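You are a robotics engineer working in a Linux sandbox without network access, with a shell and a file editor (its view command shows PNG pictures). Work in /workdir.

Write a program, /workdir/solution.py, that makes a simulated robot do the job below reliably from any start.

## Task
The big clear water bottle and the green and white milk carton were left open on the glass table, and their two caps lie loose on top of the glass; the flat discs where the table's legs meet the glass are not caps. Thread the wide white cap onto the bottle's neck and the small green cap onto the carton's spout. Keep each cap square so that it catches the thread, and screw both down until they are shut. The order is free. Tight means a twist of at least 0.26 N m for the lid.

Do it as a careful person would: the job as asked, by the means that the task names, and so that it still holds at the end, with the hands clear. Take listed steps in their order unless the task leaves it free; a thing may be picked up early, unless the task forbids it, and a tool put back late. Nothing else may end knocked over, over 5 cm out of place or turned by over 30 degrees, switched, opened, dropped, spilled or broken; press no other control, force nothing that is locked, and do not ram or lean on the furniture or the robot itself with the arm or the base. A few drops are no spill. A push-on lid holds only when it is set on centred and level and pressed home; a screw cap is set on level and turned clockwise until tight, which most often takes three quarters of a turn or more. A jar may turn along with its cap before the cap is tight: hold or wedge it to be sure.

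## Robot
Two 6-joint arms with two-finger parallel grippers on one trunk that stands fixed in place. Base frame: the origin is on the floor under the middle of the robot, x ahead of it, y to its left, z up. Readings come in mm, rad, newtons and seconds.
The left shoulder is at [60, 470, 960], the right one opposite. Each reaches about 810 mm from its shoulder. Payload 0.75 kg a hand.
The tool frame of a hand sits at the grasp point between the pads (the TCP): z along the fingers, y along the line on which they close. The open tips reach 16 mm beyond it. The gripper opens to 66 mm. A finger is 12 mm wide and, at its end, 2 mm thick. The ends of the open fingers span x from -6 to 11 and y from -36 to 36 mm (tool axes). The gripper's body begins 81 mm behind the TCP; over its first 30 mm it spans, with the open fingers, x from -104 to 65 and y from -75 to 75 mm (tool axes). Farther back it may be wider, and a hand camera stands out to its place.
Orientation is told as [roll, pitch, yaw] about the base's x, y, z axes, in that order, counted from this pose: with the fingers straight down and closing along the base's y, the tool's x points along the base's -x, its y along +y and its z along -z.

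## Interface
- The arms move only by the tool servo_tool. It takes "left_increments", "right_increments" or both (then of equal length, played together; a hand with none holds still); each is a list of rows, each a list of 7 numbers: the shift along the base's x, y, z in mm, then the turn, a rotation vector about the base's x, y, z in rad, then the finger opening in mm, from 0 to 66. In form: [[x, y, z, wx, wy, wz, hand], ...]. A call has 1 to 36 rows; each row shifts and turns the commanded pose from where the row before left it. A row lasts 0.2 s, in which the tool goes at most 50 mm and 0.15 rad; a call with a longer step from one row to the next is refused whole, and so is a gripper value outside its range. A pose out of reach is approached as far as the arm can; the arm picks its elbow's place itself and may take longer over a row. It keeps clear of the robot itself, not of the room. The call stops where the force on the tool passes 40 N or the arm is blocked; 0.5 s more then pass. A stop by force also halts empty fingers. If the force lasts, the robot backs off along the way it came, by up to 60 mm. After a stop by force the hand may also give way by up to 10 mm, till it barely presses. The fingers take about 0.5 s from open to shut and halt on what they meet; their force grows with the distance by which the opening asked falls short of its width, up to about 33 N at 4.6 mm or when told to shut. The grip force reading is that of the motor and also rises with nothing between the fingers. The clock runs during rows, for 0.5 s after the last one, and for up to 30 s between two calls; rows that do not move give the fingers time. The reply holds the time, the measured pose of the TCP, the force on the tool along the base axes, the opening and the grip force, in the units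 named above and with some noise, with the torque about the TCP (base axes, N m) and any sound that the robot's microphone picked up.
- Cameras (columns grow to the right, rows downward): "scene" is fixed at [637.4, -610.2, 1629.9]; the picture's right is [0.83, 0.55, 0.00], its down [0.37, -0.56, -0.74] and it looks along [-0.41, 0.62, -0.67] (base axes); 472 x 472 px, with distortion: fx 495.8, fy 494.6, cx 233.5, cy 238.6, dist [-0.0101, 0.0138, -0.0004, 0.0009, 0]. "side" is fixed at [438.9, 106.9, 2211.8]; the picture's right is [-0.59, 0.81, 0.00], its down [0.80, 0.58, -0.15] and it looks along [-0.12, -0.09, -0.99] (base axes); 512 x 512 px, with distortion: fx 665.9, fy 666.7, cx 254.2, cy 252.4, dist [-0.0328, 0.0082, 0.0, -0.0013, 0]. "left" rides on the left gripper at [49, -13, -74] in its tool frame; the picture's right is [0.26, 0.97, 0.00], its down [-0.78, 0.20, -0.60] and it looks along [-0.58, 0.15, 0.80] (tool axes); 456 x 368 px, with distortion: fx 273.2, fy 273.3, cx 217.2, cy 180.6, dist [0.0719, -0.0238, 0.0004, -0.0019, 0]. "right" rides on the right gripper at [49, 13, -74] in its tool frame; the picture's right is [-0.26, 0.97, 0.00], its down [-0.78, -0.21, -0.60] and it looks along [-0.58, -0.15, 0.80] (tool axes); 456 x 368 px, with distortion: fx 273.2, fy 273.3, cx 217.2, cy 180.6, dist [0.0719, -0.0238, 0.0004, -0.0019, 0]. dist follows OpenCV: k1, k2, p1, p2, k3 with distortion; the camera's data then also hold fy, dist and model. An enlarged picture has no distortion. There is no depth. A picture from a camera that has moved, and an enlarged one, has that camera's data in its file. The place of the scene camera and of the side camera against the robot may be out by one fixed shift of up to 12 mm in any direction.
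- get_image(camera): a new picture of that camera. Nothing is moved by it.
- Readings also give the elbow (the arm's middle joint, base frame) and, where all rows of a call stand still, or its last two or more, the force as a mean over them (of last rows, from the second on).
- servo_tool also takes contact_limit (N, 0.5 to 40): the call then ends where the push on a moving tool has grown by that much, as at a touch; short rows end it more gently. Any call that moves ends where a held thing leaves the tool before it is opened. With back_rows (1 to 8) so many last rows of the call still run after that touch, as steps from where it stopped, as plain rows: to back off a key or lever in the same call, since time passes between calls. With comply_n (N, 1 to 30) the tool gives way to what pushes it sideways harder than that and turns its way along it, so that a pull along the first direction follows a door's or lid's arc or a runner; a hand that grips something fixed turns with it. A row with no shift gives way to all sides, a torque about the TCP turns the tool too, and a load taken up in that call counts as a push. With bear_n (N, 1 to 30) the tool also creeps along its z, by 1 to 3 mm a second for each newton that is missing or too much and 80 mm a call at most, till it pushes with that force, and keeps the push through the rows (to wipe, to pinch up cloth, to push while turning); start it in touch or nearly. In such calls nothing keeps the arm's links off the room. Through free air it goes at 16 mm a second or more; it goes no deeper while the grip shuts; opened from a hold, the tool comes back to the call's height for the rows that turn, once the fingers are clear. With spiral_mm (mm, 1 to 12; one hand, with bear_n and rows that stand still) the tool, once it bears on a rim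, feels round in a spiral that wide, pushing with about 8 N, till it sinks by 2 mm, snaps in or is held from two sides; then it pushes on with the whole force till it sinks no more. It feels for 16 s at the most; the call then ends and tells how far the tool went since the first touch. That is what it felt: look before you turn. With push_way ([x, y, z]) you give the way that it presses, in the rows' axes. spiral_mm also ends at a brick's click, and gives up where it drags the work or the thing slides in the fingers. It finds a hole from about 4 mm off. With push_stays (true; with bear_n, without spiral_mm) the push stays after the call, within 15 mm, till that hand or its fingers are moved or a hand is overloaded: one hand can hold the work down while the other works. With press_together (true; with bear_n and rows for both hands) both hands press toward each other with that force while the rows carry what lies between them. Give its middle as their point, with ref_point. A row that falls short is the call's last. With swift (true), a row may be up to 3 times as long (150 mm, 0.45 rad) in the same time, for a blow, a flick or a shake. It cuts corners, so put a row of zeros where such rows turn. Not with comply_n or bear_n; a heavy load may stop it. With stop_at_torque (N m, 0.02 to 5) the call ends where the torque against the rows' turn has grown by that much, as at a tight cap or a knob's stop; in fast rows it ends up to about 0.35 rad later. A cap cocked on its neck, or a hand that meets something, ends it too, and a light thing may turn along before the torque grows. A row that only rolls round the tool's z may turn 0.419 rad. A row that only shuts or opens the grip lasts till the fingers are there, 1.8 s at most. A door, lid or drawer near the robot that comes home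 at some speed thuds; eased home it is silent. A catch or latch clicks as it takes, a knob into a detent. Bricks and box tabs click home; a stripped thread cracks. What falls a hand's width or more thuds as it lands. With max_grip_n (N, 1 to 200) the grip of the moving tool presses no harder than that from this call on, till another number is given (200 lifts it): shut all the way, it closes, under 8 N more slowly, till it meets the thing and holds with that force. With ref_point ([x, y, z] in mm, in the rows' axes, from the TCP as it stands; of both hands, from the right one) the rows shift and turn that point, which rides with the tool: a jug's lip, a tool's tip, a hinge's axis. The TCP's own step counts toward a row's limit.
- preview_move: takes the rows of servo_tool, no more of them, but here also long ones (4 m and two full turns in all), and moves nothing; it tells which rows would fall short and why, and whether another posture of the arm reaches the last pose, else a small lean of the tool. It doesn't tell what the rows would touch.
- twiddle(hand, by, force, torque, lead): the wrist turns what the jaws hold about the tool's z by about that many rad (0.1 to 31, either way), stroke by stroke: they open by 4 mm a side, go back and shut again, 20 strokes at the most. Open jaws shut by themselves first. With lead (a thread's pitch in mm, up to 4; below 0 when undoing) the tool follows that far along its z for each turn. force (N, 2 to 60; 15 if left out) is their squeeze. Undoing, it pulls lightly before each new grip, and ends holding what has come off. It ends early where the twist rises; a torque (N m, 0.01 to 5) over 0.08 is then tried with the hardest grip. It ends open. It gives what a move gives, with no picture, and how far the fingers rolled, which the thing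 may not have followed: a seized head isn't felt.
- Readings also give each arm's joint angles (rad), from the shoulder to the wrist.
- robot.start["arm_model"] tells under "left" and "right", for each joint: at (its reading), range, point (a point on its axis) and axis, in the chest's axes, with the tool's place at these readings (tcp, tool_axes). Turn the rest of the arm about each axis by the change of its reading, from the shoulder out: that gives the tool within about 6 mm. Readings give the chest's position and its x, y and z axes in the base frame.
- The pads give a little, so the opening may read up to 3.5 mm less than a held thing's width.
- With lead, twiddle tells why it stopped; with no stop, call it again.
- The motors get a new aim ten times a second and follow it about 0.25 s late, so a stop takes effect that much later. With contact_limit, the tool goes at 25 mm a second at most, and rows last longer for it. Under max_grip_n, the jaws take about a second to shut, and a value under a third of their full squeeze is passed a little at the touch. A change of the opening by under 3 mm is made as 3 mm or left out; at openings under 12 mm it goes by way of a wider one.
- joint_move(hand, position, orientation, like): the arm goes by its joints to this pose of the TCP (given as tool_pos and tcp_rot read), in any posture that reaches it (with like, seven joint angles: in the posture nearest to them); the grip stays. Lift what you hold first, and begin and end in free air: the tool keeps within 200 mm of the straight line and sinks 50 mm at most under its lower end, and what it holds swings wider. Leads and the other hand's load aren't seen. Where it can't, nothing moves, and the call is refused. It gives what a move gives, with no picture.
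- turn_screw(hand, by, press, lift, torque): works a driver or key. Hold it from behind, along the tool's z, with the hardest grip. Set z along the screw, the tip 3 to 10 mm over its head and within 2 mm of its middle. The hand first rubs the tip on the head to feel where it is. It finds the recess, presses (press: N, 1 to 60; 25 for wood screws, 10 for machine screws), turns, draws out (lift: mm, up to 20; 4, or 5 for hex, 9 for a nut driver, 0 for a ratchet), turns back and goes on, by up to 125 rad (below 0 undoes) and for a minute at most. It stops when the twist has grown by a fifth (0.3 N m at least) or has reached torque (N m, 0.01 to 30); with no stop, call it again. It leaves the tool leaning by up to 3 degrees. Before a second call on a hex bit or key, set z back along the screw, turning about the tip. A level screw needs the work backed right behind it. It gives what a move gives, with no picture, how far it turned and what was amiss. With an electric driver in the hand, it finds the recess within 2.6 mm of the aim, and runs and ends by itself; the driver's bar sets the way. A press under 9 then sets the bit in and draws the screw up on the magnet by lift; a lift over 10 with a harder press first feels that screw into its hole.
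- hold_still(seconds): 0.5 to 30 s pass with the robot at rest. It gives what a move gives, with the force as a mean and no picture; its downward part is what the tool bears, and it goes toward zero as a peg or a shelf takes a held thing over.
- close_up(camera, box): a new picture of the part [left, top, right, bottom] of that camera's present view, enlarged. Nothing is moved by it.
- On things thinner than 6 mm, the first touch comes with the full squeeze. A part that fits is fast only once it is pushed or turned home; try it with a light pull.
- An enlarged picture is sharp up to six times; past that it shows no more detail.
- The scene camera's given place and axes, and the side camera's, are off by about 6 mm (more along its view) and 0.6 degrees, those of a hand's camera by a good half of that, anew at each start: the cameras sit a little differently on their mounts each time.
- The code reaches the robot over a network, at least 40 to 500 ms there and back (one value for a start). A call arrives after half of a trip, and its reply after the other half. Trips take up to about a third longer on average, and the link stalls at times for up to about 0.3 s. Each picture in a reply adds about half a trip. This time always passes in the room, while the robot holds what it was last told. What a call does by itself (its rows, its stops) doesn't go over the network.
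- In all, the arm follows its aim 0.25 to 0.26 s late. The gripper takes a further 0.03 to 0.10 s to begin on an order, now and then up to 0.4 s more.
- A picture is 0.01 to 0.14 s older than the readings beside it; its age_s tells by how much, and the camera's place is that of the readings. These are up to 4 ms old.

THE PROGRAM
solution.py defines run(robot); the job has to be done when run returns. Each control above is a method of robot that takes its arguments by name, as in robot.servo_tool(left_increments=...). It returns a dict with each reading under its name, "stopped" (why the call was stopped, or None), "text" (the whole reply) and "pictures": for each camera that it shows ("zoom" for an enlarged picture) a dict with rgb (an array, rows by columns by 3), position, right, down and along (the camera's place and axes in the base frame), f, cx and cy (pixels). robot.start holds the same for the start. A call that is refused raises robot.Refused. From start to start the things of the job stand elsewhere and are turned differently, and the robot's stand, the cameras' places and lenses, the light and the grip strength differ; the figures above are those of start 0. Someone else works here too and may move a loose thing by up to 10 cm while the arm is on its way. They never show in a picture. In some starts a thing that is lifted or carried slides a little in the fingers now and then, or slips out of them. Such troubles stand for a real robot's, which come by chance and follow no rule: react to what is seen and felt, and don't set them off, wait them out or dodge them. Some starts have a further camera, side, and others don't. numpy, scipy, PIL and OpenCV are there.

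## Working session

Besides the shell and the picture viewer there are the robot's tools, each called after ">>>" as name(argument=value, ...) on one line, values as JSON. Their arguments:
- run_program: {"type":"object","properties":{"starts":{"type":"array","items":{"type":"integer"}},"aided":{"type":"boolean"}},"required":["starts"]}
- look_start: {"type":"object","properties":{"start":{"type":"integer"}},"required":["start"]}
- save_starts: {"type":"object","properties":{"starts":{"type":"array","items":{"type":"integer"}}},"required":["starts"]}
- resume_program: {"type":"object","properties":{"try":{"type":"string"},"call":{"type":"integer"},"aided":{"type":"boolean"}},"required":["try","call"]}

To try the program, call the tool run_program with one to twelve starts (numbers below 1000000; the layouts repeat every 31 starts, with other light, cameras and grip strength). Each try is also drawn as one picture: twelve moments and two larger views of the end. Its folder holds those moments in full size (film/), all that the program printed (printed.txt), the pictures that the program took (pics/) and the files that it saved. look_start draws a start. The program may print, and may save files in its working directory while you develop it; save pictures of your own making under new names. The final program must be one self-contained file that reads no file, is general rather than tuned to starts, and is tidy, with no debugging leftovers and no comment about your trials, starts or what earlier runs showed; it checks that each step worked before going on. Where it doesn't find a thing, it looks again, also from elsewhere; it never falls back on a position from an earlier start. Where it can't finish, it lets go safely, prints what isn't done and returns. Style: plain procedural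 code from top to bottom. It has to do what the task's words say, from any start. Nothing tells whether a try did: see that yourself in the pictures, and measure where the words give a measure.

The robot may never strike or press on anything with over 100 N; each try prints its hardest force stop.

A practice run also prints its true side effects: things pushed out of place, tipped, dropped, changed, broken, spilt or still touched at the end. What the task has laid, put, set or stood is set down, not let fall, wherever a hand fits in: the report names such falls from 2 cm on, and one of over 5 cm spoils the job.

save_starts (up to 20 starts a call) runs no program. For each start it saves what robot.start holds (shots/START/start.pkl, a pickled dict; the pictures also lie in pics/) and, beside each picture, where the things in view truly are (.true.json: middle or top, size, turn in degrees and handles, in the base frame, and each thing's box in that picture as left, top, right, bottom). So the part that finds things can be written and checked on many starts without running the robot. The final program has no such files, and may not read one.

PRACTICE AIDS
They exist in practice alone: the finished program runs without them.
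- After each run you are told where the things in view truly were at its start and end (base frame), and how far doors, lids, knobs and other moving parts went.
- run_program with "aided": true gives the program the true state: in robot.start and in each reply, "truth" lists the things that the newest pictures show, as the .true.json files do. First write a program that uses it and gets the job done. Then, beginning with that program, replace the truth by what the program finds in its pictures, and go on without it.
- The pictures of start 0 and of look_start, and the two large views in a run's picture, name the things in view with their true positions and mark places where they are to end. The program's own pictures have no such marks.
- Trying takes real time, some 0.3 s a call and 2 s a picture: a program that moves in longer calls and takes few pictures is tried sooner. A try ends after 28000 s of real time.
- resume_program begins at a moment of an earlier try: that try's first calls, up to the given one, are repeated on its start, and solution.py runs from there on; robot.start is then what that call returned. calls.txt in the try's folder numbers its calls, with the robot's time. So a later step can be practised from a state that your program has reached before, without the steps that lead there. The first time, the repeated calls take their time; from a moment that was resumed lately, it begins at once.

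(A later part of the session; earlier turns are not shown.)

View /workdir/runs/068_start25937/film.png

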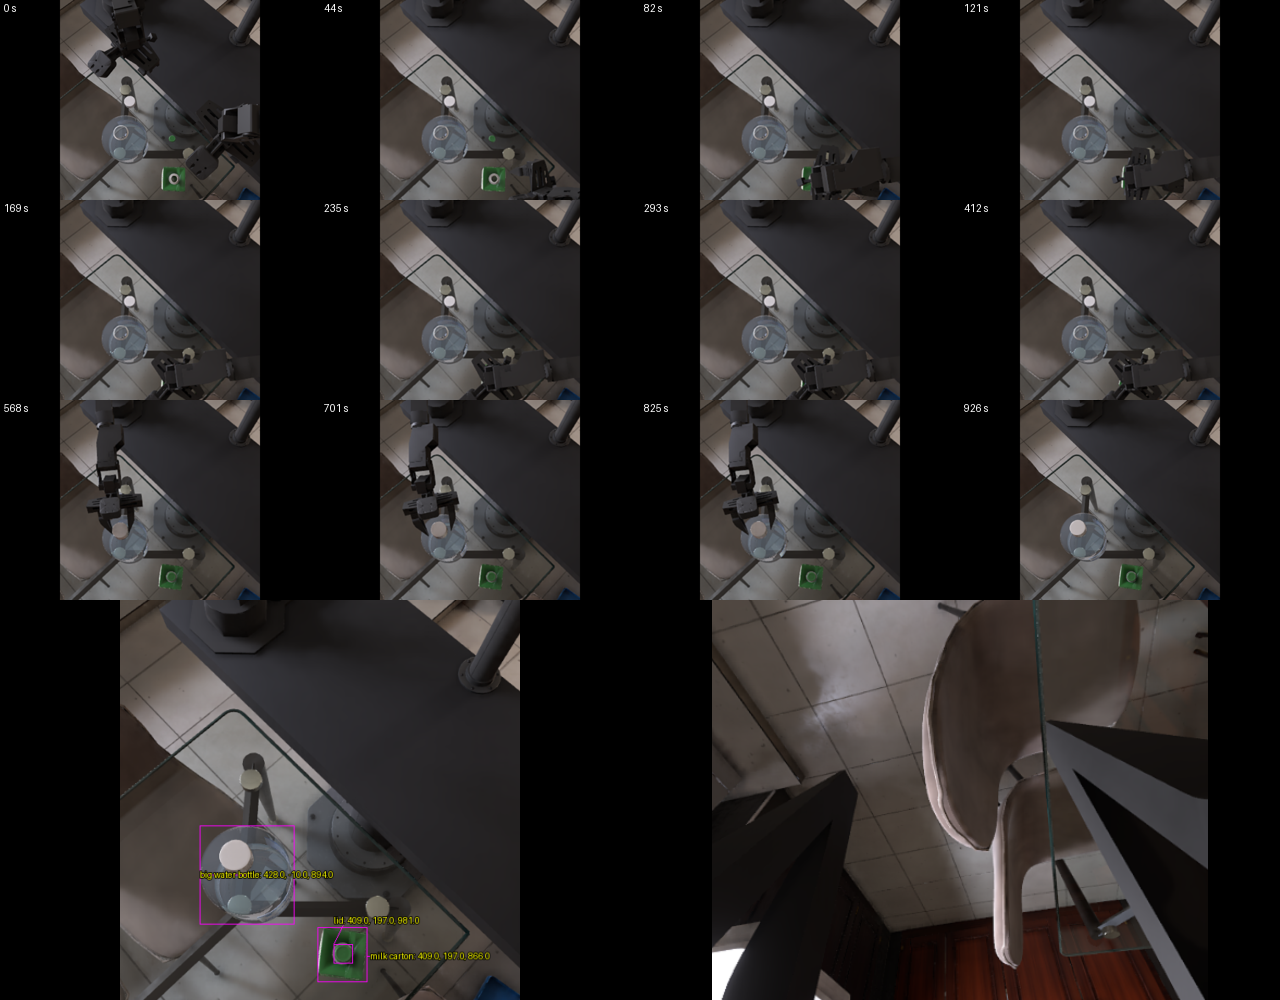

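```bash
cd /workdir && sed -n 420,900p solution.py
```

```text
def edge_profiles(view, shape, centre, axis, steps, blur):
    """The shape's outline points, and how steeply its colour measure falls off at steps (mm) across each."""
    scale = pixel_scale(view, centre)
    gap = max(blur * scale, 0.7)
    all_points, all_normals, falls = [], [], []
    for circles, measure, sign in shape["outlines"]:
        points, normals = outline(view, centre, axis, circles)
        image = cv2.GaussianBlur(view[measure], (0, 0), 0.6 * gap)
        image[view["free"] < 0.5] = np.nan
        pixels = project(view, points)[:, None] + (steps * scale)[None, :, None] * normals[:, None]
        fall = sign * (sample(image, pixels - gap * normals[:, None]) - sample(image, pixels + gap * normals[:, None]))
        falls.append(np.maximum(fall, -shape.get("reversed", 0.0) * fall))
        all_points.append(points)
        all_normals.append(normals)
    return np.vstack(all_points), np.vstack(all_normals), np.vstack(falls), scale


def fit_shape(view, shape, centre, spread, axis=UP, normal=UP, tip_spread=1e-5):
    """Fit a round thing's outlines to the picture's edges, from a guess that is good to a few mm.

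    Along the normal the guess is good to `spread`, and about the normal the axis is good to `tip_spread`.
    Gives the centre, its covariance, the axis, and which share of the outline matched.
    """
    guess, state, first_axis = np.array(centre, float), np.zeros(4), axis
    prior = np.diag(np.array([10.0, 10.0, 10.0, tip_spread]) ** -2)
    prior[:3, :3] += np.outer(normal, normal) * (spread ** -2 - prior[0, 0])
    for width in (2.0, 1.4, 1.0, 0.7, 0.7):
        steps = np.linspace(-1.5 * width, 1.5 * width, 61)
        points, normals, falls, scale = edge_profiles(view, shape, centre, axis, steps, max(0.12 * width, 0.2))
        seen = ~np.isnan(falls[:, 30])
        falls = np.nan_to_num(falls)
        peaks = np.zeros_like(falls)
        peaks[:, 1:-1] = (falls[:, 1:-1] > falls[:, :-2]) & (falls[:, 1:-1] >= falls[:, 2:])
        peaks *= np.tanh(np.maximum(falls - 0.02, 0) / 0.15) * falls / (falls.max(1, keepdims=True) + 1e-6)
        ways = [*np.eye(3), np.cross(normal, points - centre)]
        shifts = [project(view, points + 0.01 * way) - project(view, points) for way in ways]
        slope = np.stack([(shift * normals).sum(1) for shift in shifts], 1) / (0.01 * scale)
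        change, noise = np.zeros(4), max(0.25 * width, 0.7 / scale)
        for tolerance in noise * np.array([3, 2, 1.5, 1, 1, 1]):
            weight = peaks * np.exp(-0.5 * ((steps - (slope @ change)[:, None]) / tolerance) ** 2)
            best, weight = weight.argmax(1), weight.max(1)
            information = slope.T @ (slope * weight[:, None]) / (3 * noise) ** 2 + prior
            change = np.linalg.solve(information, slope.T @ (weight * steps[best]) / (3 * noise) ** 2 - prior @ state)
        state += change
        centre, axis = guess + state[:3], rotation(state[3] * normal) @ first_axis
    return {"centre": centre, "axis": axis, "spread": np.linalg.inv(information)[:3, :3],
            "match": (weight > 0.2).sum() / max(seen.sum(), 1) / shape.get("visible", 1.0), "seen": seen.mean()}


# ---------------------------------------------------------------- calibration of arm and hand camera

def error_effects(arm, angles):
    """For each of the arm's errors, the turn that it gives the camera and the shift that it gives at the base's origin."""
    tool, axes, places = forward(arm, angles + arm["error"][:6])
    turns = np.vstack([axes, tool[:3, :3].T, np.zeros((3, 3))])
    shifts = np.vstack([np.cross(places, axes), np.cross(tool[:3, 3], tool[:3, :3].T), tool[:3, :3].T])
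    return turns, shifts


def edge_terms(arm, view, tolerance):
    """For each edge and each axis of the room that it may run along: its miss, the miss's slope by turns, its weight."""
    normals, lengths = view["edges"]
    normals = normals @ true_camera(arm, view["angles"])[:3, :3].T
    edge, way = np.nonzero(np.abs(normals) < tolerance)
    return normals[edge, way], np.cross(normals[edge], np.eye(3)[way]), lengths[edge] / 100


def level_arm(arm):
    """Find the joints' offsets roughly, from the room's straight edges being level or plumb."""
    arm["error"][:] = 0
    terms = [edge_terms(arm, view, 10 * DEG) for view in arm["views"]]
    miss, length = (np.concatenate([term[k] for term in terms]) for k in (0, 2))
    slope = np.vstack([term[1] @ forward(arm, view["angles"])[1].T for term, view in zip(terms, arm["views"])])
    squares = (slope[:, :, None] * slope[:, None, :]).reshape(-1, 36)
    spread = ERROR_SPREAD[:6]
    offsets = np.random.default_rng(0).normal(size=(300, 6)) * spread
    for noise in np.repeat([1.5, 1.0, 0.7, 0.5, 0.35], 5) * DEG:
        weight = length * np.exp(-0.5 * ((miss + offsets @ slope.T) / noise) ** 2)
        information = (weight @ squares).reshape(-1, 6, 6) + np.diag((noise / spread) ** 2)
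        offsets = np.linalg.solve(information, -((weight * miss) @ slope)[..., None])[..., 0]
    arm["error"][:6] = offsets[np.argmax(weight.sum(1) - 0.1 * ((offsets / spread) ** 2).sum(1))]


def calibrate(arm):
    """Fit the joints' offsets, the camera's seat and the places of the marks to all that this hand's camera has seen."""
    count, marks = len(ERROR_SPREAD), arm["marks"]
    for noise in np.array([0.6, 0.45, 0.35, 0.3, 0.3, 0.3]) * DEG:
        information = np.zeros((count + 3 * len(marks),) * 2)
        pull = np.zeros(len(information))
        information[:count, :count] = np.diag(ERROR_SPREAD ** -2)
        pull[:count] = -arm["error"] / ERROR_SPREAD ** 2
        for view in arm["views"]:
            miss, slope, length = edge_terms(arm, view, 4 * noise)
            weighted = slope.T * length * np.exp(-0.5 * (miss / noise) ** 2) / (0.3 * DEG) ** 2
            turns = error_effects(arm, view["angles"])[0]
            share = turns @ np.linalg.inv(np.eye(3) + weighted @ slope * (0.2 * DEG) ** 2)
            information[:count, :count] += share @ weighted @ slope @ turns.T
            pull[:count] -= share @ weighted @ miss
        for number, mark in enumerate(marks):
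            first = count + 3 * number
            information[first:first + 3, first:first + 3] += np.diag([1e-6, 1e-6, 1 / HEIGHT_SPREAD ** 2])
            pull[first + 2] += (mark["shape"]["height"] - mark["place"][2]) / HEIGHT_SPREAD ** 2
            for angles, local, spread in mark["sightings"]:
                camera = true_camera(arm, angles)
                seen = carried(camera, local)
                turns, shifts = error_effects(arm, angles)
                slope = np.zeros((3, len(pull)))
                slope[:, :count], slope[:, first:first + 3] = (np.cross(turns, seen) + shifts).T, -np.eye(3)
                wobble = 0.3 ** 2 + (0.003 * np.linalg.norm(local)) ** 2
                weight = np.linalg.inv(camera[:3, :3] @ spread @ camera[:3, :3].T + wobble * np.eye(3))
                miss = seen - mark["place"]
                weight = weight / (1 + miss @ weight @ miss / 8)
                information += slope.T @ weight @ slope
                pull -= slope.T @ weight @ miss
        step = np.linalg.solve(information, pull)
        arm["error"] += step[:count]
        for mark, shift in zip(marks, step[count:].reshape(-1, 3)):
            mark["place"] = mark["place"] + shift


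def add_sighting(mark, view, fit):
    turn = view["pose"][:3, :3]
    mark["sightings"].append((view["angles"], (fit["centre"] - view["pose"][:3, 3]) @ turn, turn.T @ fit["spread"] @ turn))


# ---------------------------------------------------------------- motion

def clearance(arm, angles, obstacles, opening):
    """The least gap between the arm and the table, the robot's deck and upright prisms."""
    tool, _, places = forward(arm, angles + arm["error"][:6])
    fingers = [(FINGER_BALLS + [0, opening / 2, 0, 0]) * [1, side, 1, 1] for side in (1, -1)]
    balls = np.vstack(fingers + [HAND_BALLS])
    points = np.vstack([carried(tool, balls[:, :3]), np.linspace(places[4], places[2], 8)])
    radii = np.r_[balls[:, 3], [34] * 8]
    gaps = [np.hypot(np.maximum(points[:, 0] - DECK_FRONT, 0), np.maximum(points[:, 2] - DECK_TOP, 0)) - radii,
            (points[:, 2] - TABLE - radii)[2 * len(FINGER_BALLS):]]
    for place, turn, half, rounding, top in obstacles:
        aside = np.linalg.norm(np.maximum(np.abs((points - place) @ turn[:, :2]) - half, 0), axis=1) - rounding
        gaps.append(np.hypot(np.maximum(aside, 0), np.maximum(points[:, 2] - top, 0)) - radii)
    return np.concatenate(gaps).min()


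def room_at(arm, tool, obstacles, opening=WIDE_OPEN):
    """The arm's clearance with the tool at this pose, or minus infinity where it does not reach it."""
    angles = readings_at(arm, tool)
    if np.any(angles < LOWEST) or np.any(angles > HIGHEST):
        return -np.inf
    return clearance(arm, angles, obstacles, opening)


def send(robot, arm, rows, press=0.0, **options):
    """Play rows of six steps with the arm's present opening, in as many calls as they take; tell why they stopped."""
    rows = [[*map(float, row), float(arm["opening"])] for row in rows]
    for first in range(0, len(rows), 36):
        reply = robot.servo_tool(**{arm["name"] + "_increments": rows[first:first + 36]}, **options)
        arm["press"] = 0.0 if reply["stopped"] else press
        take_readings(arm, reply)
        if reply["stopped"]:
            return reply["stopped"]
    return None


def rows_through(arm, path, press=0.0, rest=2):
    """Rows that take the joints through these readings, with the play taken up wherever a joint turns back."""
    aim, command, rows = arm["angles"], arm["angles"] + arm["lag"] - SAG, []
    way = PRESSING_WAY if press else np.clip(arm["lag"] / PLAY, -1, 1)
    for angles in path:
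        moves = np.abs(angles - aim) > (FINEST_PRESSING if press else FINEST)
        way, aim = np.where(moves, 0.9 * np.sign(angles - aim), way), np.where(moves, angles, aim)
        before, command = forward(arm, command)[0], aim + PLAY * way + pressing_lag(arm, aim, press) - SAG
        after = forward(arm, command)[0]
        shift, turn = after[:3, 3] - before[:3, 3], turn_between(before, after)
        parts = int(max(np.linalg.norm(shift) / (15 if press else 49), np.linalg.norm(turn) / 0.147)) + 1
        rows += [np.r_[shift, turn] / parts] * parts
    return rows + [np.zeros(6)] * rest


def follow(robot, arm, path, press=0.0, rest=2):
    """Take the joints through these readings. Their friction alone can trip the force stop, so it may do so twice."""
    for _ in range(3):
        stopped = send(robot, arm, rows_through(arm, path, press, rest), press)
        if not stopped:
            return
        if arm["held"] and arm["width"] < arm["held"]["width"] - 5:
            raise Trouble("the cap slipped out of the fingers")
        path = path[np.argmin(np.linalg.norm(np.array(path) - arm["angles"], axis=1)):]
    raise Trouble(f"the {arm['name']} arm was stopped: {stopped}")


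def joint_line(arm, start, end):
    """Readings from the start to the end in even steps that fit in a row."""
    tools = [forward(arm, angles)[0] for angles in np.linspace(start, end, 7)]
    rows = max(max(np.linalg.norm(after[:3, 3] - before[:3, 3]) / 40, np.linalg.norm(turn_between(before, after)) / 0.135)
               for before, after in zip(tools, tools[1:]))
    return list(np.linspace(start, end, int(6 * rows) + 2)[1:])


def straight_line(arm, start, end, step):
    """Readings that take the tool straight from one true pose to another."""
    shift, turn = end[:3, 3] - start[:3, 3], turn_between(start, end)
    count = int(max(np.linalg.norm(shift) / step, np.linalg.norm(turn) / 0.1)) + 1
    return [readings_at(arm, pose(start[:3, 3] + part * shift, rotation(part * turn) @ start[:3, :3]))
            for part in np.linspace(0, 1, count + 1)[1:]]


def move(robot, arm, goal, step=25):
    follow(robot, arm, straight_line(arm, true_tool(arm), goal, step))


def at_height(tool, height):
    """The pose raised to this height, if it is lower."""
    return shifted(tool, UP * max(height - tool[2, 3], 0))


def travel(robot, arm, goal, obstacles):
    """Go up from the table, over the things with the shoulder lifted as far as they ask, and down to the goal."""
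    here = true_tool(arm)
    way_out = straight_line(arm, here, at_height(here, ABOVE_CAPS), 25) if here[2, 3] < ABOVE_CAPS else [arm["angles"]]
    entry = at_height(goal, ABOVE_CAPS)
    start, end = way_out[-1], readings_at(arm, entry)
    margin = min(35, clearance(arm, start, obstacles, arm["opening"]), clearance(arm, end, obstacles, arm["opening"])) - 3
    for lift in np.arange(0, 0.7, 0.1):
        raised = np.array([0, -lift, 0, 0, 0, 0])
        across = joint_line(arm, start + raised, end + raised)
        if min(clearance(arm, angles, obstacles, arm["opening"]) for angles in across) > margin:
            break
    path = way_out + joint_line(arm, start, start + raised) + across + joint_line(arm, end + raised, end)
    follow(robot, arm, path)
    if goal[2, 3] < ABOVE_CAPS:
        settle(robot, arm, entry, 2.0, 15.0)
    if np.linalg.norm(true_tool(arm)[:3, 3] - goal[:3, 3]) > 12:
        move(robot, arm, goal)


def settle(robot, arm, goal, aside, upright):
    """Nudge the tool till it is within these distances of the goal, by the joints with the least play that can do it."""
    tolerance = np.array([aside, aside, upright, DEG, DEG, 2 * DEG])
    for _ in range(8):
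        tool, axes, places = forward(arm, arm["angles"] + arm["error"][:6])
        miss = np.r_[goal[:3, 3] - tool[:3, 3], turn_between(tool, goal)] / tolerance
        if max(np.hypot(*miss[:2]), abs(miss[2]), np.hypot(*miss[3:5]), abs(miss[5])) < 1:
            return True
        effects = np.c_[np.cross(axes, tool[:3, 3] - places), axes].T / tolerance[:, None]
        for joints in ([0, 3, 4, 5], [0, 2, 3, 4, 5], [0, 1, 2, 3, 4, 5]):
            step = np.zeros(6)
            step[joints] = np.linalg.lstsq(effects[:, joints], miss, rcond=None)[0]
            if np.abs(effects @ step - miss).max() < 0.7:
                break
        follow(robot, arm, [arm["angles"] + 0.85 * step], rest=1)
    return False


def touch_down(robot, arm, force):
    """Let the hand sink under a light push till it rests on what lies just below it."""
    for _ in range(3):
        height = true_tool(arm)[2, 3]
        follow(robot, arm, [arm["angles"]], force)
        if true_tool(arm)[2, 3] > height - 1:
            return


def set_opening(robot, arm, opening):
    """Open or shut the fingers. A stop by force halts them, so they then get the order once more."""
    arm["opening"] = opening
    if send(robot, arm, [np.zeros(6)] * 3):
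        send(robot, arm, [np.zeros(6)] * 3)


# ---------------------------------------------------------------- looking

def look(robot, arm):
    """A new picture of the hand's camera, whose straight edges are kept for the calibration."""
    view = make_view(robot.get_image(camera=arm["name"])["pictures"][arm["name"]], arm)
    arm["views"].append({"angles": view["angles"], "edges": straight_edges(view)})
    return view


def look_closely(robot, arm, place, radius):
    """An enlarged picture of what lies within the radius of a place, or None where that is out of view."""
    whole = dict(arm["lens"], pose=true_camera(arm, arm["angles"]))
    size = np.array(whole["rgb"].shape[1::-1], float)
    middle = project(whole, place)
    if np.any(middle < 0) or np.any(middle > size):
        return None
    half = size / 2 * np.clip(radius * pixel_scale(whole, place) / (size[1] / 2), 1 / 6, 0.95)
    middle = np.clip(middle, half, size - half)
    reply = robot.close_up(camera=arm["name"], box=[int(edge) for edge in np.r_[middle - half, middle + half]])
    return make_view(reply["pictures"]["zoom"], arm)


def lookout(arm, number):
    x, y, z, lean, roll = LOOKOUTS[number]
    place = (x, y * arm["side"], z)
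    return tool_pose(place, bearing(arm, place), lean * DEG, roll * DEG * arm["side"])


def park(robot, arm, obstacles):
    goal = tool_pose(arm["shoulder"] + PARKED, 0, 0)
    if np.linalg.norm(goal[:3, 3] - true_tool(arm)[:3, 3]) > 40:
        travel(robot, arm, goal, obstacles)


def survey(robot, arm, obstacles, count):
    """Pictures of the table from above, with the arm levelled by them."""
    views = []
    for number in range(count):
        travel(robot, arm, lookout(arm, number), obstacles)
        if not arm["held"] and arm["opening"] < WIDE_OPEN:
            set_opening(robot, arm, WIDE_OPEN)
        views.append(look(robot, arm))
    if not arm["marks"]:
        level_arm(arm)
    calibrate(arm)
    for view in views:
        view["pose"] = true_camera(arm, view["angles"])
    return views


def measure(robot, arm, shape, guess, span, known_height=False):
    """Fit the shape in an enlarged picture, within `span` mm of the guess; None where it is not there."""
    view = look_closely(robot, arm, guess - 5 * UP, 1.25 * radius_of(shape) + span + 5)
    if view is None:
        return None
    rise = 3.0 if known_height else span / 2 + 2
    fit = fit_shape(view, shape, search_near(view, shape, guess, span, rise), 1.5 if known_height else 10.0)
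    fit["view"] = view
    return fit if fit["match"] > 0.4 and fit["seen"] > 0.3 and abs(fit["centre"][2] - guess[2]) < rise + 2 else None


def sight(robot, arm, mark, span):
    """Measure a mark once more and improve the calibration by it; gives the fit, or None where it is not there."""
    fit = measure(robot, arm, mark["shape"], mark["place"], span)
    if fit is None:
        return None
    add_sighting(mark, fit["view"], fit)
    if not any(mark is known for known in arm["marks"]):
        arm["marks"].append(mark)
    calibrate(arm)
    fit["centre"] = carried(true_camera(arm, fit["view"]["angles"]), mark["sightings"][-1][1])
    fit["view"]["pose"] = true_camera(arm, fit["view"]["angles"])
    return fit


def new_mark(shape, place):
    return {"shape": shape, "place": np.array(place, float), "sightings": []}


def sighting_pose(place, azimuth, lean, roll=0.0):
    """The tool's pose that has this place well in the camera's view, clear of the fingers and of a held cap."""
    tool = tool_pose(place, azimuth, lean, roll)
    return shifted(tool, -tool[:3, :3] @ IN_SIGHT)


def study_neck(robot, arm, shape, guess, obstacles):
    """Look at a neck from several sides, which also shows how the camera sits on the hand."""
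    mark = new_mark(shape, guess)
    for least_lean, swing, roll in STUDIES:
        azimuth = bearing(arm, mark["place"]) + swing * DEG
        leans = np.arange(least_lean, 70, 5) * DEG
        poses = [sighting_pose(mark["place"], azimuth, lean, roll * DEG * arm["side"]) for lean in leans]
        poses = [tool for tool in poses if room_at(arm, tool, obstacles) > 25]
        if poses:
            travel(robot, arm, poses[0], obstacles)
            look(robot, arm)
            sight(robot, arm, mark, 25 if not mark["sightings"] else 12)
    if len(mark["sightings"]) < 3:
        raise Trouble("the neck was not seen well enough")
    return mark


# ---------------------------------------------------------------- planning

def bodies(*jobs):
    """Upright prisms (place, axes, half side, rounding, top) that cover the vessels; round while their facing is unknown."""
    return [(job["place"], np.eye(3), 0, rounding + half * 2 ** 0.5, top) if job["facing"] is None
            else (job["place"], rotation(UP * job["facing"]), half, rounding, top)
            for job in jobs for half, rounding, top in job["body"]]


def seated_top(job, neck):
    """Where the cap's top is when the cap has dropped over this neck."""
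    return neck + UP * (job["rim"] - job["sink"] + job["cap_height"])


def grip_pose(job, top, azimuth, lean):
    """The tool's pose that pinches a level cap with its top here, as low as the fingertips may go."""
    hang = (FINGERTIPS - job["pinch"]) * np.cos(lean) + 6 * abs(np.sin(lean))
    tool = tool_pose(top - UP * (job["cap_height"] - job["tip_gap"] - hang), azimuth, lean)
    return shifted(tool, -job["pinch"] * tool[:3, 2])


def backed_off(tool, distance=BACK_OFF):
    return shifted(tool, -distance * tool[:3, 2])


def pick_room(arm, job, top, azimuth, lean, obstacles):
    """The least clearance on the way down to a cap on the table."""
    grip = grip_pose(job, top, azimuth, lean)
    hover = backed_off(grip)
    way = [grip] + [at_height(hover, height) for height in np.linspace(hover[2, 3], ABOVE_CAPS, 6)]
    return min(room_at(arm, tool, obstacles, job["opening"]) for tool in way)


def stroke_range(arm, job, tops, lean, obstacles):
    """The first and last azimuth of the longest clockwise stroke with a cap at these places, and the elbow's best bend.

    The stroke begins where the elbow is well bent, since the arm makes no fine moves when it is stretched.
    """
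    azimuths = bearing(arm, tops[0]) + np.arange(180, -181, -5) * DEG
    free = [all(room_at(arm, grip_pose(job, top, azimuth, lean), obstacles, job["opening"]) > 8 for top in tops)
            for azimuth in azimuths]
    changes = np.flatnonzero(np.diff(np.r_[0, free, 0])).reshape(-1, 2)
    if not len(changes):
        return 0.0, 0.0, 0.0
    azimuths = azimuths[slice(*changes[np.argmax(changes[:, 1] - changes[:, 0])])]
    elbows = np.array([readings_at(arm, grip_pose(job, tops[0], azimuth, lean))[2] for azimuth in azimuths])
    return azimuths[np.argmax(elbows >= min(EASY_ELBOW, elbows.max() - 0.05))], azimuths[-1], elbows.max()


def seating_range(arm, job, lean, obstacles):
    """The stroke range for a cap that comes from above the mouth down onto the neck."""
    top = seated_top(job, job["place"])
    return stroke_range(arm, job, [top, top + UP * (job["sink"] + 12)], lean, obstacles)


def plan_pick(arm, job, top, other):
    """The best way to take the cap so that it can be set on the neck: its merit, azimuth and lean."""
    best = (-np.inf, 0.0, 0.0)
    for lean in np.array([0, -10, 15, -20, 20, 25, 30, 35, 40, 45, 50]) * DEG:
        first, last, elbow = seating_range(arm, job, lean, bodies(other))
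        if first - last < (CAUGHT if job["light"] else 30 * DEG):
            continue
        azimuths = np.arange(0, 360, 10) * DEG
        rooms = np.array([pick_room(arm, job, top, azimuth, lean, bodies(job, other)) for azimuth in azimuths])
        rooms = np.where(np.isfinite(np.roll(rooms, 1) + np.roll(rooms, -1)), rooms, rooms - 10)
        merit = min(rooms.max(), 18) - abs(lean) / DEG / 5 - 5 * (lean != 0) - 60 * max(EASY_ELBOW + 0.05 - elbow, 0)
        best = max(best, (merit, azimuths[rooms.argmax()], lean))
    return best


def plan_strokes(arm, job, other):
    """The first and last azimuth and the lean of the strokes that turn the seated cap, as upright as the elbow allows."""
    choices = []
    for lean in np.array([0, 15, 20, 25, 30, 35, 40, 45, 50, 55]) * DEG:
        first, last, elbow = stroke_range(arm, job, [job["place"] + job["rise"] * UP], lean, bodies(other))
        merit = min(elbow, 1.15) + min(first - last, 85 * DEG) / 2 + 0.5 * (lean == 0) - lean / 5
        if first - last >= 30 * DEG:
            choices.append((merit, first, last, lean))
    if not choices:
        raise Trouble("the cap on the neck is out of reach")
    return max(choices)[1:]


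# ---------------------------------------------------------------- taking a cap and setting it on

def held_top(arm):
    return carried(true_tool(arm), arm["held"]["centre"])


def cap_pose(arm, top, azimuth):
    """The tool's pose that holds the cap level with its top here."""
    turn = tool_pose(top, azimuth, arm["held"]["lean"])[:3, :3]
    turn = rotation(np.cross(turn @ arm["held"]["axis"], UP)) @ turn
    return pose(top - turn @ arm["held"]["centre"], turn)


def fit_held(robot, arm, span):
    """Fit the held cap in a new picture, within `span` mm of where it was; it can slide and tip only along the pads."""
    held, tool = arm["held"], true_tool(arm)
    view = look_closely(robot, arm, held_top(arm) - 5 * UP, 1.25 * radius_of(held["shape"]) + span + 5)
    view["free"][:] = 1
    camera, axis, closing = view["pose"][:3, 3], tool[:3, :3] @ held["axis"], tool[:3, 1]
    expected = camera + (held_top(arm) - camera) / held.get("scale", 1.0)
    rise, spread = (0.4, 0.05) if "scale" in held else (2.0, 2.0)
    found = search_near(view, dict(held["shape"], reversed=0.6), expected, span, rise, axis, closing)
    if "scale" in held:
        found -= closing * (closing @ (found - expected))
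    return dict(fit_shape(view, held["shape"], found, spread, axis, closing, 0.04), camera=camera, expected=expected)


def see_held(robot, arm):
```

```bash
cd /workdir && sed -n 900,1335p solution.py
```

```text
def see_held(robot, arm):
    """Check the held cap in a picture, and note where it lies in the fingers.

    The first picture is taken while the cap still stands at its known height, which gives the scale for the later ones.
    """
    held, first, tool = arm["held"], "scale" not in arm["held"], true_tool(arm)
    fit = fit_held(robot, arm, 7)
    if not first and fit["match"] < 0.5:
        fit = max(fit, fit_held(robot, arm, 18), key=lambda choice: choice["match"])
    if fit["match"] < 0.3 or abs(arm["width"] - held["width"]) > 4:
        raise Trouble("the cap is not in the fingers")
    camera, expected, ray = fit["camera"], fit["expected"], fit["centre"] - fit["camera"]
    if first:
        held["scale"] = 1 + np.clip((expected[2] - fit["centre"][2]) * ray[2] / (ray[2] ** 2 + 70 ** 2), -0.02, 0.02)
    tipped = not first and np.linalg.norm(np.cross(fit["axis"], tool[:3, :3] @ held["axis"])) > 3 * DEG
    if first or tipped or np.linalg.norm(np.cross(expected - camera, ray)) > 0.6 * np.linalg.norm(ray):
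        held["centre"] = carried(np.linalg.inv(tool), camera + held["scale"] * ray)
    if tipped:
        held["axis"] = fit["axis"] @ tool[:3, :3]


def close_in(robot, arm, job, top, grip, lean, touch=0.0):
    """Come down the last stretch to the grip's pose, and shut the fingers on the level cap whose top is here.

    Where the fingertips touch down before they are in place, the grip is taken a little higher.
    With a touch (N) they finally sink onto the glass, to have a low cap by its whole height.
    """
    move(robot, arm, backed_off(grip, 14), 8)
    settle(robot, arm, backed_off(grip, 10), 1.5, 3.0)
    for rise in (0.0, 2.0, 4.0):
        move(robot, arm, shifted(grip, (rise + 2) * UP), 4)
        if settle(robot, arm, shifted(grip, rise * UP), 0.7, 0.9):
            break
        miss = true_tool(arm)[:3, 3] - grip[:3, 3]
        if np.linalg.norm(miss[:2]) < 1.3 and abs(miss[2]) < rise + 2.5:
            break
    if touch:
        touch_down(robot, arm, touch)
    set_opening(robot, arm, 0.0)
    if abs(arm["width"] - job["cap_width"]) > 4:
        raise Trouble("the fingers did not shut on the cap")
    tool = np.linalg.inv(true_tool(arm))
    arm["held"] = {"shape": job["cap"], "width": job["cap_width"], "lean": lean,
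                   "centre": carried(tool, top) * [1, 0, 1], "axis": tool[:3, :3] @ UP}


def let_go(robot, arm, job):
    """Ease off, open the fingers and draw them back till they are clear of the cap."""
    if arm["press"] > EASED:
        follow(robot, arm, [arm["angles"]], EASED / 2, 1)
    arm["held"] = None
    set_opening(robot, arm, job["opening"])
    move(robot, arm, backed_off(true_tool(arm), job["cap_height"] + 12), 10)


def hover_over_cap(robot, arm, job, other, guess):
    """Come down before a loose cap, measuring it on the way; gives its top, azimuth and lean, or None where it is no cap."""
    cap, arm["opening"] = new_mark(job["cap"], guess), job["opening"]
    merit, azimuth, lean = plan_pick(arm, job, guess, other)
    if not np.isfinite(merit) or pick_room(arm, job, guess, azimuth, lean, bodies(job, other)) < -3:
        return None
    travel(robot, arm, at_height(backed_off(grip_pose(job, guess, azimuth, lean)), ABOVE_CAPS), bodies(job, other))
    look(robot, arm)
    sight(robot, arm, cap, 25)
    for _ in range(3):
        expected = cap["place"]
        move(robot, arm, backed_off(grip_pose(job, expected, azimuth, lean)))
        look(robot, arm)
        fit = sight(robot, arm, cap, 10 if cap["sightings"] else 25)
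        if fit is None:
            return None
        if np.linalg.norm(cap["place"] - expected) < 5:
            break
    return along_ray(fit["view"], fit["centre"], cap["place"][2]), azimuth, lean


def fetch_cap(robot, arm, job, other):
    """Take the cap from the table and lift it."""
    found = next(filter(None, (hover_over_cap(robot, arm, job, other, guess) for guess in job["cap_places"])), None)
    if found is None:
        raise Trouble("the cap was not found")
    top, azimuth, lean = found
    job["pick"] = top, azimuth
    close_in(robot, arm, job, top, grip_pose(job, top, azimuth, lean), lean, job["touch"])
    see_held(robot, arm)
    move(robot, arm, shifted(true_tool(arm), 15 * UP), 8)
    see_held(robot, arm)


def put_back(robot, arm, job, other):
    """Set the held cap down where it was taken from."""
    top, azimuth = job["pick"]
    goal = cap_pose(arm, top + 2 * UP, azimuth)
    travel(robot, arm, backed_off(goal), bodies(job, other))
    move(robot, arm, goal, 5)
    let_go(robot, arm, job)


def find_neck(robot, arm, job, other, first, last):
    """Bring the held cap above the neck, at the first of these azimuths if there is room, and measure both anew."""
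    middle = job["place"] + job["rim"] / 3 * UP
    goal = sighting_pose(middle, first, arm["held"]["lean"])
    if room_at(arm, goal, bodies(job, other), arm["width"]) < 8:
        goal = sighting_pose(middle, (first + last) / 2, arm["held"]["lean"])
    travel(robot, arm, goal, bodies(job, other))
    see_held(robot, arm)
    fit = measure(robot, arm, job["neck"], job["place"], 10)
    if fit is None:
        raise Trouble("the neck is not where it was")
    job["place"] = along_ray(fit["view"], fit["centre"], job["place"][2])
    if job["boxy"]:
        job["facing"] = square_facing(fit["view"], job["place"])


def hook_poses(arm, job, mouth, azimuth, way):
    """The tool's poses along the hook, with the cap tipped forward (way 1) or backward (-1)."""
    low, poses = -way * np.array([np.cos(azimuth), np.sin(azimuth), 0.0]), []
    for out, height, share in HOOK:
        foot = mouth + out * low + height * UP
        level, turn = cap_pose(arm, foot + job["cap_height"] * UP, azimuth), rotation(share * job["tip"] * np.cross(UP, low))
        poses.append(pose(foot + turn @ (level[:3, 3] - foot), turn @ level[:3, :3]))
    return poses


def seat_cap(robot, arm, job, other, azimuth, offset, slack):
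    """Hook the tipped cap over one side of the mouth, draw it against the neck, which centres it, and level it there.

    Tells whether it has dropped on, to within the slack of its full depth.
    """
    mouth, home = job["place"] + job["rim"] * UP + rotation(UP * azimuth) @ offset, seated_top(job, job["place"])
    hooks = [hook_poses(arm, job, mouth, azimuth, way) for way in (1, -1)]
    merits = [np.clip(room_at(arm, poses[1], bodies(other), arm["width"]), -10, 10)
              + 20 * min(readings_at(arm, poses[1])[2], 1.2) for poses in hooks]
    above, outside, against, *levelling = hooks[np.argmax(merits)]
    move(robot, arm, above, 10)
    settle(robot, arm, above, 1.2, 2.0)
    move(robot, arm, shifted(outside, 1.5 * UP), 3)
    settle(robot, arm, outside, 1.2, 0.9)
    move(robot, arm, against, 1.5)
    stages = [straight_line(arm, start, end, 3) for start, end in zip([against] + levelling, levelling)]
    follow(robot, arm, sum(stages, []))
    for _ in range(4):
        if slack / 2 < held_top(arm)[2] - home[2] < job["sink"] - 2.5:
            follow(robot, arm, straight_line(arm, true_tool(arm), cap_pose(arm, home, azimuth), 4), LIGHT_PRESS)
    if held_top(arm)[2] - home[2] < slack:
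        return True
    move(robot, arm, cap_pose(arm, home + (job["sink"] + 12) * UP, azimuth), 5)
    return False


# ---------------------------------------------------------------- screwing

def azimuth_of(arm):
    """The azimuth of the hand, by the line on which its fingers close."""
    closing = true_tool(arm)[:3, 1]
    return np.arctan2(-closing[0], closing[1])


def twist_of(arm):
    """The clockwise twist that the turning hand gives: what its motors give about the vertical, less their friction."""
    wrist_axis = forward(arm, arm["angles"])[1][4]
    return arm["moment"][2] - FRICTION[5] - FRICTION[4] * abs(wrist_axis[2])


def find_seated_cap(robot, arm, job):
    """Measure the cap on the neck from the open hand, if need be from farther back, and note its place."""
    guess = np.r_[job["place"][:2], job["home"][2] - THREAD_DEPTH * min(job["turned"] / THREAD, 1)]
    for span in (15, 30):
        fit = measure(robot, arm, job["capped"], guess, span, known_height=True)
        if fit is not None:
            job["place"] = fit["centre"]
            return
        move(robot, arm, backed_off(true_tool(arm), 20))
    job["lost"] = True
    raise Trouble("the cap is not seen on the neck")


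def regrip(robot, arm, job, other, azimuth, lean):
    """Take the cap on the neck anew, well centred, with the hand at this azimuth and lean."""
    if arm["held"]:
        let_go(robot, arm, job)
    for _ in range(3):
        expected = job["place"]
        hover = backed_off(grip_pose(job, expected + job["rise"] * UP, azimuth, lean), job["cap_height"] + 12)
        travel(robot, arm, hover, bodies(job, other))
        find_seated_cap(robot, arm, job)
        if np.linalg.norm(job["place"] - expected) < 7:
            break
    close_in(robot, arm, job, job["place"], grip_pose(job, job["place"] + job["rise"] * UP, azimuth, lean), lean)


def look_at_box(robot, arm, job):
    return look_closely(robot, arm, np.r_[job["place"][:2], BOX_TOP], MAP_STEPS[-1])


def seen_turn(robot, arm, job, expected):
    """How far the vessel has turned clockwise since the last look, where a square top shows it; else as expected."""
    view = look_at_box(robot, arm, job) if job["boxy"] else None
    before, job["facing"] = job["facing"], view and square_facing(view, job["place"])
    if before is None or job["facing"] is None:
        return expected
    return expected + wrapped(before - job["facing"] - expected, 90 * DEG)


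def turn_step(robot, arm, job, anchor, angle, press):
    """Turn the held cap clockwise about its own axis, and note how much of the turn was the vessel's; gives the hand's turn.

    The upright hand rolls its last joint alone, with the waist and the forearm kept at the anchor.
    """
    before, parts = azimuth_of(arm), np.linspace(0, angle, int(abs(angle) / (4 * DEG)) + 2)[1:]
    if arm["held"]["lean"] == 0:
        path = [np.where([1, 0, 0, 1, 0, 0], anchor, arm["angles"]) + np.eye(6)[5] * part for part in parts]
    else:
        top = np.r_[job["place"][:2], held_top(arm)[2]]
        path = [readings_at(arm, cap_pose(arm, top, before - part)) for part in parts]
    send(robot, arm, rows_through(arm, path, press, 1), press)
    if arm["width"] < job["cap_width"] - 5:
        raise Trouble("the fingers slipped off the cap")
    made = wrapped(before - azimuth_of(arm))
    if angle:
        strained = press > LIGHT_PRESS and twist_of(arm) > 0.7 * job["shut_twist"]
        beyond_thread = np.clip(job["turned"] + made - THREAD, 0, 1.5 * made)
        along = seen_turn(robot, arm, job, made if angle < 0 else strained * beyond_thread)
        job.update(turned=job["turned"] + made - along, along=job["along"] + along, strain=job["strain"] + strained * made)
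    return made


def turn_cap(robot, arm, job, angle, press):
    """Turn the held cap by this angle in a few steps."""
    anchor = arm["angles"]
    for steps in range(int(abs(angle) / (36 * DEG)) + 1, 0, -1):
        angle -= turn_step(robot, arm, job, anchor, np.clip(angle / steps, -40 * DEG, 40 * DEG), press)
    job["place"] = np.r_[held_top(arm)[:2], job["place"][2]]


def hangs_on(robot, arm, job):
    """Lift the held cap a little; tells whether the carton's top has kept its place in the picture, and so come up too."""
    before = look_at_box(robot, arm, job)
    move(robot, arm, shifted(true_tool(arm), TEST_LIFT * UP), 5)
    after = look_at_box(robot, arm, job)
    views = before, dict(after, pose=before["pose"]), after
    first, lifted, standing = (green_from_above(view, job["place"]) for view in views)
    return map_difference(first, lifted) < map_difference(first, standing)


def bring_near(robot, arm):
    """Carry the lifted vessel a little toward the shoulder, if the upright hand would have to stretch for it."""
    toward = (arm["shoulder"] - held_top(arm)) * [1, 1, 0]
    reach = np.linalg.norm(toward)
    if reach > EASY_REACH + 5:
        move(robot, arm, shifted(true_tool(arm), toward / reach * min(reach - EASY_REACH, LONGEST_SHIFT)), 5)


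def set_down(robot, arm, job):
    """Lower the vessel that hangs on the held cap straight down onto the glass."""
    drop = held_top(arm)[2] - job["place"][2]
    if drop > 6:
        move(robot, arm, shifted(true_tool(arm), (4 - drop) * UP), 4)
    drop = max(held_top(arm)[2] - job["place"][2], 0)
    follow(robot, arm, straight_line(arm, true_tool(arm), shifted(true_tool(arm), -drop * UP), 2), EASED)
    job["place"] = held_top(arm)


def start_thread(robot, arm, job, other):
    """Set the held cap on the neck and give it its first turn. From then on the job's place is the cap's top.

    A light vessel is lifted by the cap before the fingers open, to prove that the thread has caught.
    """
    first, last, _ = seating_range(arm, job, arm["held"]["lean"], bodies(other))
    if first == last:
        put_back(robot, arm, job, other)
        raise Trouble("the neck cannot be reached with this grip")
    for offset, slack in SEATINGS:
        find_neck(robot, arm, job, other, first, last)
        neck = job["place"]
        if not seat_cap(robot, arm, job, other, first, offset, slack):
            continue
        job.update(seated=True, place=held_top(arm), home=seated_top(job, neck), turned=0.0)
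        turn_cap(robot, arm, job, min(first - last, CAUGHT + 10 * DEG if job["light"] else FREE_RUN), LIGHT_PRESS)
        if not job["light"]:
            return
        job["place"] = held_top(arm)
        if hangs_on(robot, arm, job):
            bring_near(robot, arm)
            set_down(robot, arm, job)
            return
        job.update(seated=False, place=neck)
    raise Trouble("the cap does not go onto the neck")


def wring(robot, arm, job, room):
    """Press the vessel hard onto the glass and turn the cap on, by `room` at most, till it has long stood the full twist.

    The press stays within what the fingers hold, and the stroke ends where they slide down the cap all the same.
    A round vessel is taken to turn along with all that goes beyond the thread, less what each new grip gives.
    """
    anchor, height, most = arm["angles"], held_top(arm)[2], 1.05 * arm["grasp_force"]
    if job["strain"] and not job["boxy"]:
        job["along"] -= GRIP_GIVE
    for _ in range(30):
        if held_top(arm)[2] > height + 3:
            move(robot, arm, shifted(true_tool(arm), (height - held_top(arm)[2]) * UP), 3)
        press = min(np.interp(job["strain"] / job["hardest_at"], [0.5, 1.0], [HARD_PRESS, HARDEST_PRESS]), most)
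        if arm["press"] < 0.9 * press:
            turn_step(robot, arm, job, anchor, 0.0, min(arm["press"] + press / 2, press))
            continue
        step = np.clip(THREAD - 15 * DEG - job["turned"], 7 * DEG, 20 * DEG)
        room -= turn_step(robot, arm, job, anchor, min(step, room), press)
        job["twist"] = max(job["twist"], twist_of(arm) if arm["press"] else 0.0)
        at_end = job["turned"] > THREAD - 3 * DEG
        stood = job["strain"] > (30 if at_end else 60) * DEG and job["twist"] > TIGHT
        job["shut"] = stood or job["twist"] > job["shut_twist"] + (0.15 if at_end else 0.25)
        if job["shut"] or room < 3 * DEG or held_top(arm)[2] < height - 3.5:
            break
    if job["shut"] and not job["boxy"]:
        job["along"] += np.clip(job["turned"] - THREAD, 0, 20 * DEG)
    job["place"] = np.r_[held_top(arm)[:2], job["place"][2]]


def tighten(robot, arm, job, other):
    """Run the cap down in strokes and wring it shut. A leaning hand wrings while its elbow unbends, which is smooth."""
    for _ in range(9):
        if job["shut"]:
            return
        first, last, lean = plan_strokes(arm, job, other)
        if job["turned"] < FREE_RUN - 15 * DEG:
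            regrip(robot, arm, job, other, first, lean)
            turn_cap(robot, arm, job, min(first - last, FREE_RUN - job["turned"]), LIGHT_PRESS)
        else:
            first = min(first, max(bearing(arm, job["place"]) + (8 if lean else 40) * DEG, last + 45 * DEG))
            regrip(robot, arm, job, other, first, lean)
            wring(robot, arm, job, min(first - last, 100 * DEG))
    if not job["shut"]:
        raise Trouble("the cap does not get tight")


def leave_as_found(robot, arm, job, other):
    """Turn the vessel back by its tight cap as far as it has turned along, let go, and check its place."""
    for _ in range(3):
        if abs(job["along"]) < 10 * DEG:
            break
        first, last, lean = plan_strokes(arm, job, other)
        if not arm["held"] or (first - azimuth_of(arm)) % (2 * np.pi) < min(job["along"], 30 * DEG):
            regrip(robot, arm, job, other, max(first - job["along"], last), lean)
        turn_step(robot, arm, job, arm["angles"], 0.0, EASED)
        turn_cap(robot, arm, job, -min(job["along"], (first + 5 * DEG - azimuth_of(arm)) % (2 * np.pi)), EASED)
    if arm["held"]:
        let_go(robot, arm, job)
        find_seated_cap(robot, arm, job)
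        job["along"] += seen_turn(robot, arm, job, 0.0)
    if abs(job["along"]) > 20 * DEG:
        raise Trouble("the vessel is not turned back")


# ---------------------------------------------------------------- the job

def find_things(robot, arms, jobs, lookouts):
    """Overlook the table with the left hand, and note where the vessels stand and where the loose caps may lie."""
    known = bodies(*[job for job in jobs if job["place"] is not None])
    park(robot, arms[1], known)
    views = survey(robot, arms[0], known, lookouts)
    for job in jobs:
        if not job["seated"]:
            places = search_table(views, job["neck"], job["neck"]["height"])
            if len(places) == 1:
                job.update(place=places[0], facing=None)
            elif job["place"] is None:
                raise Trouble("a vessel's neck is not clearly seen")
            job["cap_places"] = search_table(views, job["cap"], job["cap"]["height"])
        elif job.pop("lost", False):
            places = search_table(views, job["capped"], job["place"][2])
            job["place"] = next((place for place in places if np.linalg.norm(place - job["place"]) < 150), job["place"])


def close_vessel(robot, arms, job, other):
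    """Do what is still to be done to shut this vessel."""
    if not job["seated"] and not any(arm["held"] for arm in arms):
        job["arm"] = max(arms, key=lambda arm: plan_pick(arm, job, job["cap_places"][0], other)[0])
    arm = job["arm"]
    park(robot, arms[arm is arms[0]], bodies(job, other))
    if len(arm["views"]) < 3:
        survey(robot, arm, bodies(job, other), 3)
    if not job["seated"]:
        job["place"] = study_neck(robot, arm, job["neck"], job["place"], bodies(job, other))["place"]
        seen_turn(robot, arm, job, 0.0)
        if not arm["held"]:
            fetch_cap(robot, arm, job, other)
        start_thread(robot, arm, job, other)
    tighten(robot, arm, job, other)
    leave_as_found(robot, arm, job, other)


def free_hand(robot, job, other):
    """After a failed step: set down what the hand has lifted, let go and draw back."""
    arm = job["arm"]
    holds = arm["held"] and abs(arm["width"] - job["cap_width"]) < 4
    if holds and not job["seated"]:
        move(robot, arm, shifted(true_tool(arm), (job["sink"] + 12) * UP), 5)
        put_back(robot, arm, job, other)
        return
    if holds:
        set_down(robot, arm, job)
    let_go(robot, arm, job)


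def run(robot):
    arms = [make_arm(robot.start, name) for name in ("left", "right")]
    for arm in arms:
        arm["views"].append({"angles": arm["lens"]["angles"], "edges": straight_edges(arm["lens"])})
    jobs = [dict(job, arm=arms[0], place=None, facing=None, seated=False, shut=False, done=False,
                 turned=0.0, along=0.0, strain=0.0, twist=0.0) for job in (CARTON, BOTTLE)]
    lookouts = 3
    for job, other in (jobs, jobs[::-1]):
        for attempt in range(1, ATTEMPTS + 1):
            try:
                if lookouts:
                    find_things(robot, arms, jobs, lookouts)
                lookouts = 0
                close_vessel(robot, arms, job, other)
                job["done"] = True
                break
            except (Trouble, robot.Refused) as trouble:
                print(f"Attempt {attempt} at {job['name']} failed: {trouble}")
                lookouts = len(LOOKOUTS)
                with suppress(Trouble, robot.Refused):
                    free_hand(robot, job, other)
    for arm in arms:
        with suppress(Trouble, robot.Refused):
            park(robot, arm, bodies(*[job for job in jobs if job["place"] is not None]))
    for job in jobs:
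        if job["done"]:
            print(f"Done: {job['name']} is shut, with a twist of {job['twist']:.2f} N m.")
        elif job["shut"]:
            print(f"Not done: {job['name']} is tight, but the vessel may not stand as it stood.")
        else:
            print(f"Not done: {job['name']} is {'not tight' if job['seated'] else 'not set on'}.")
```

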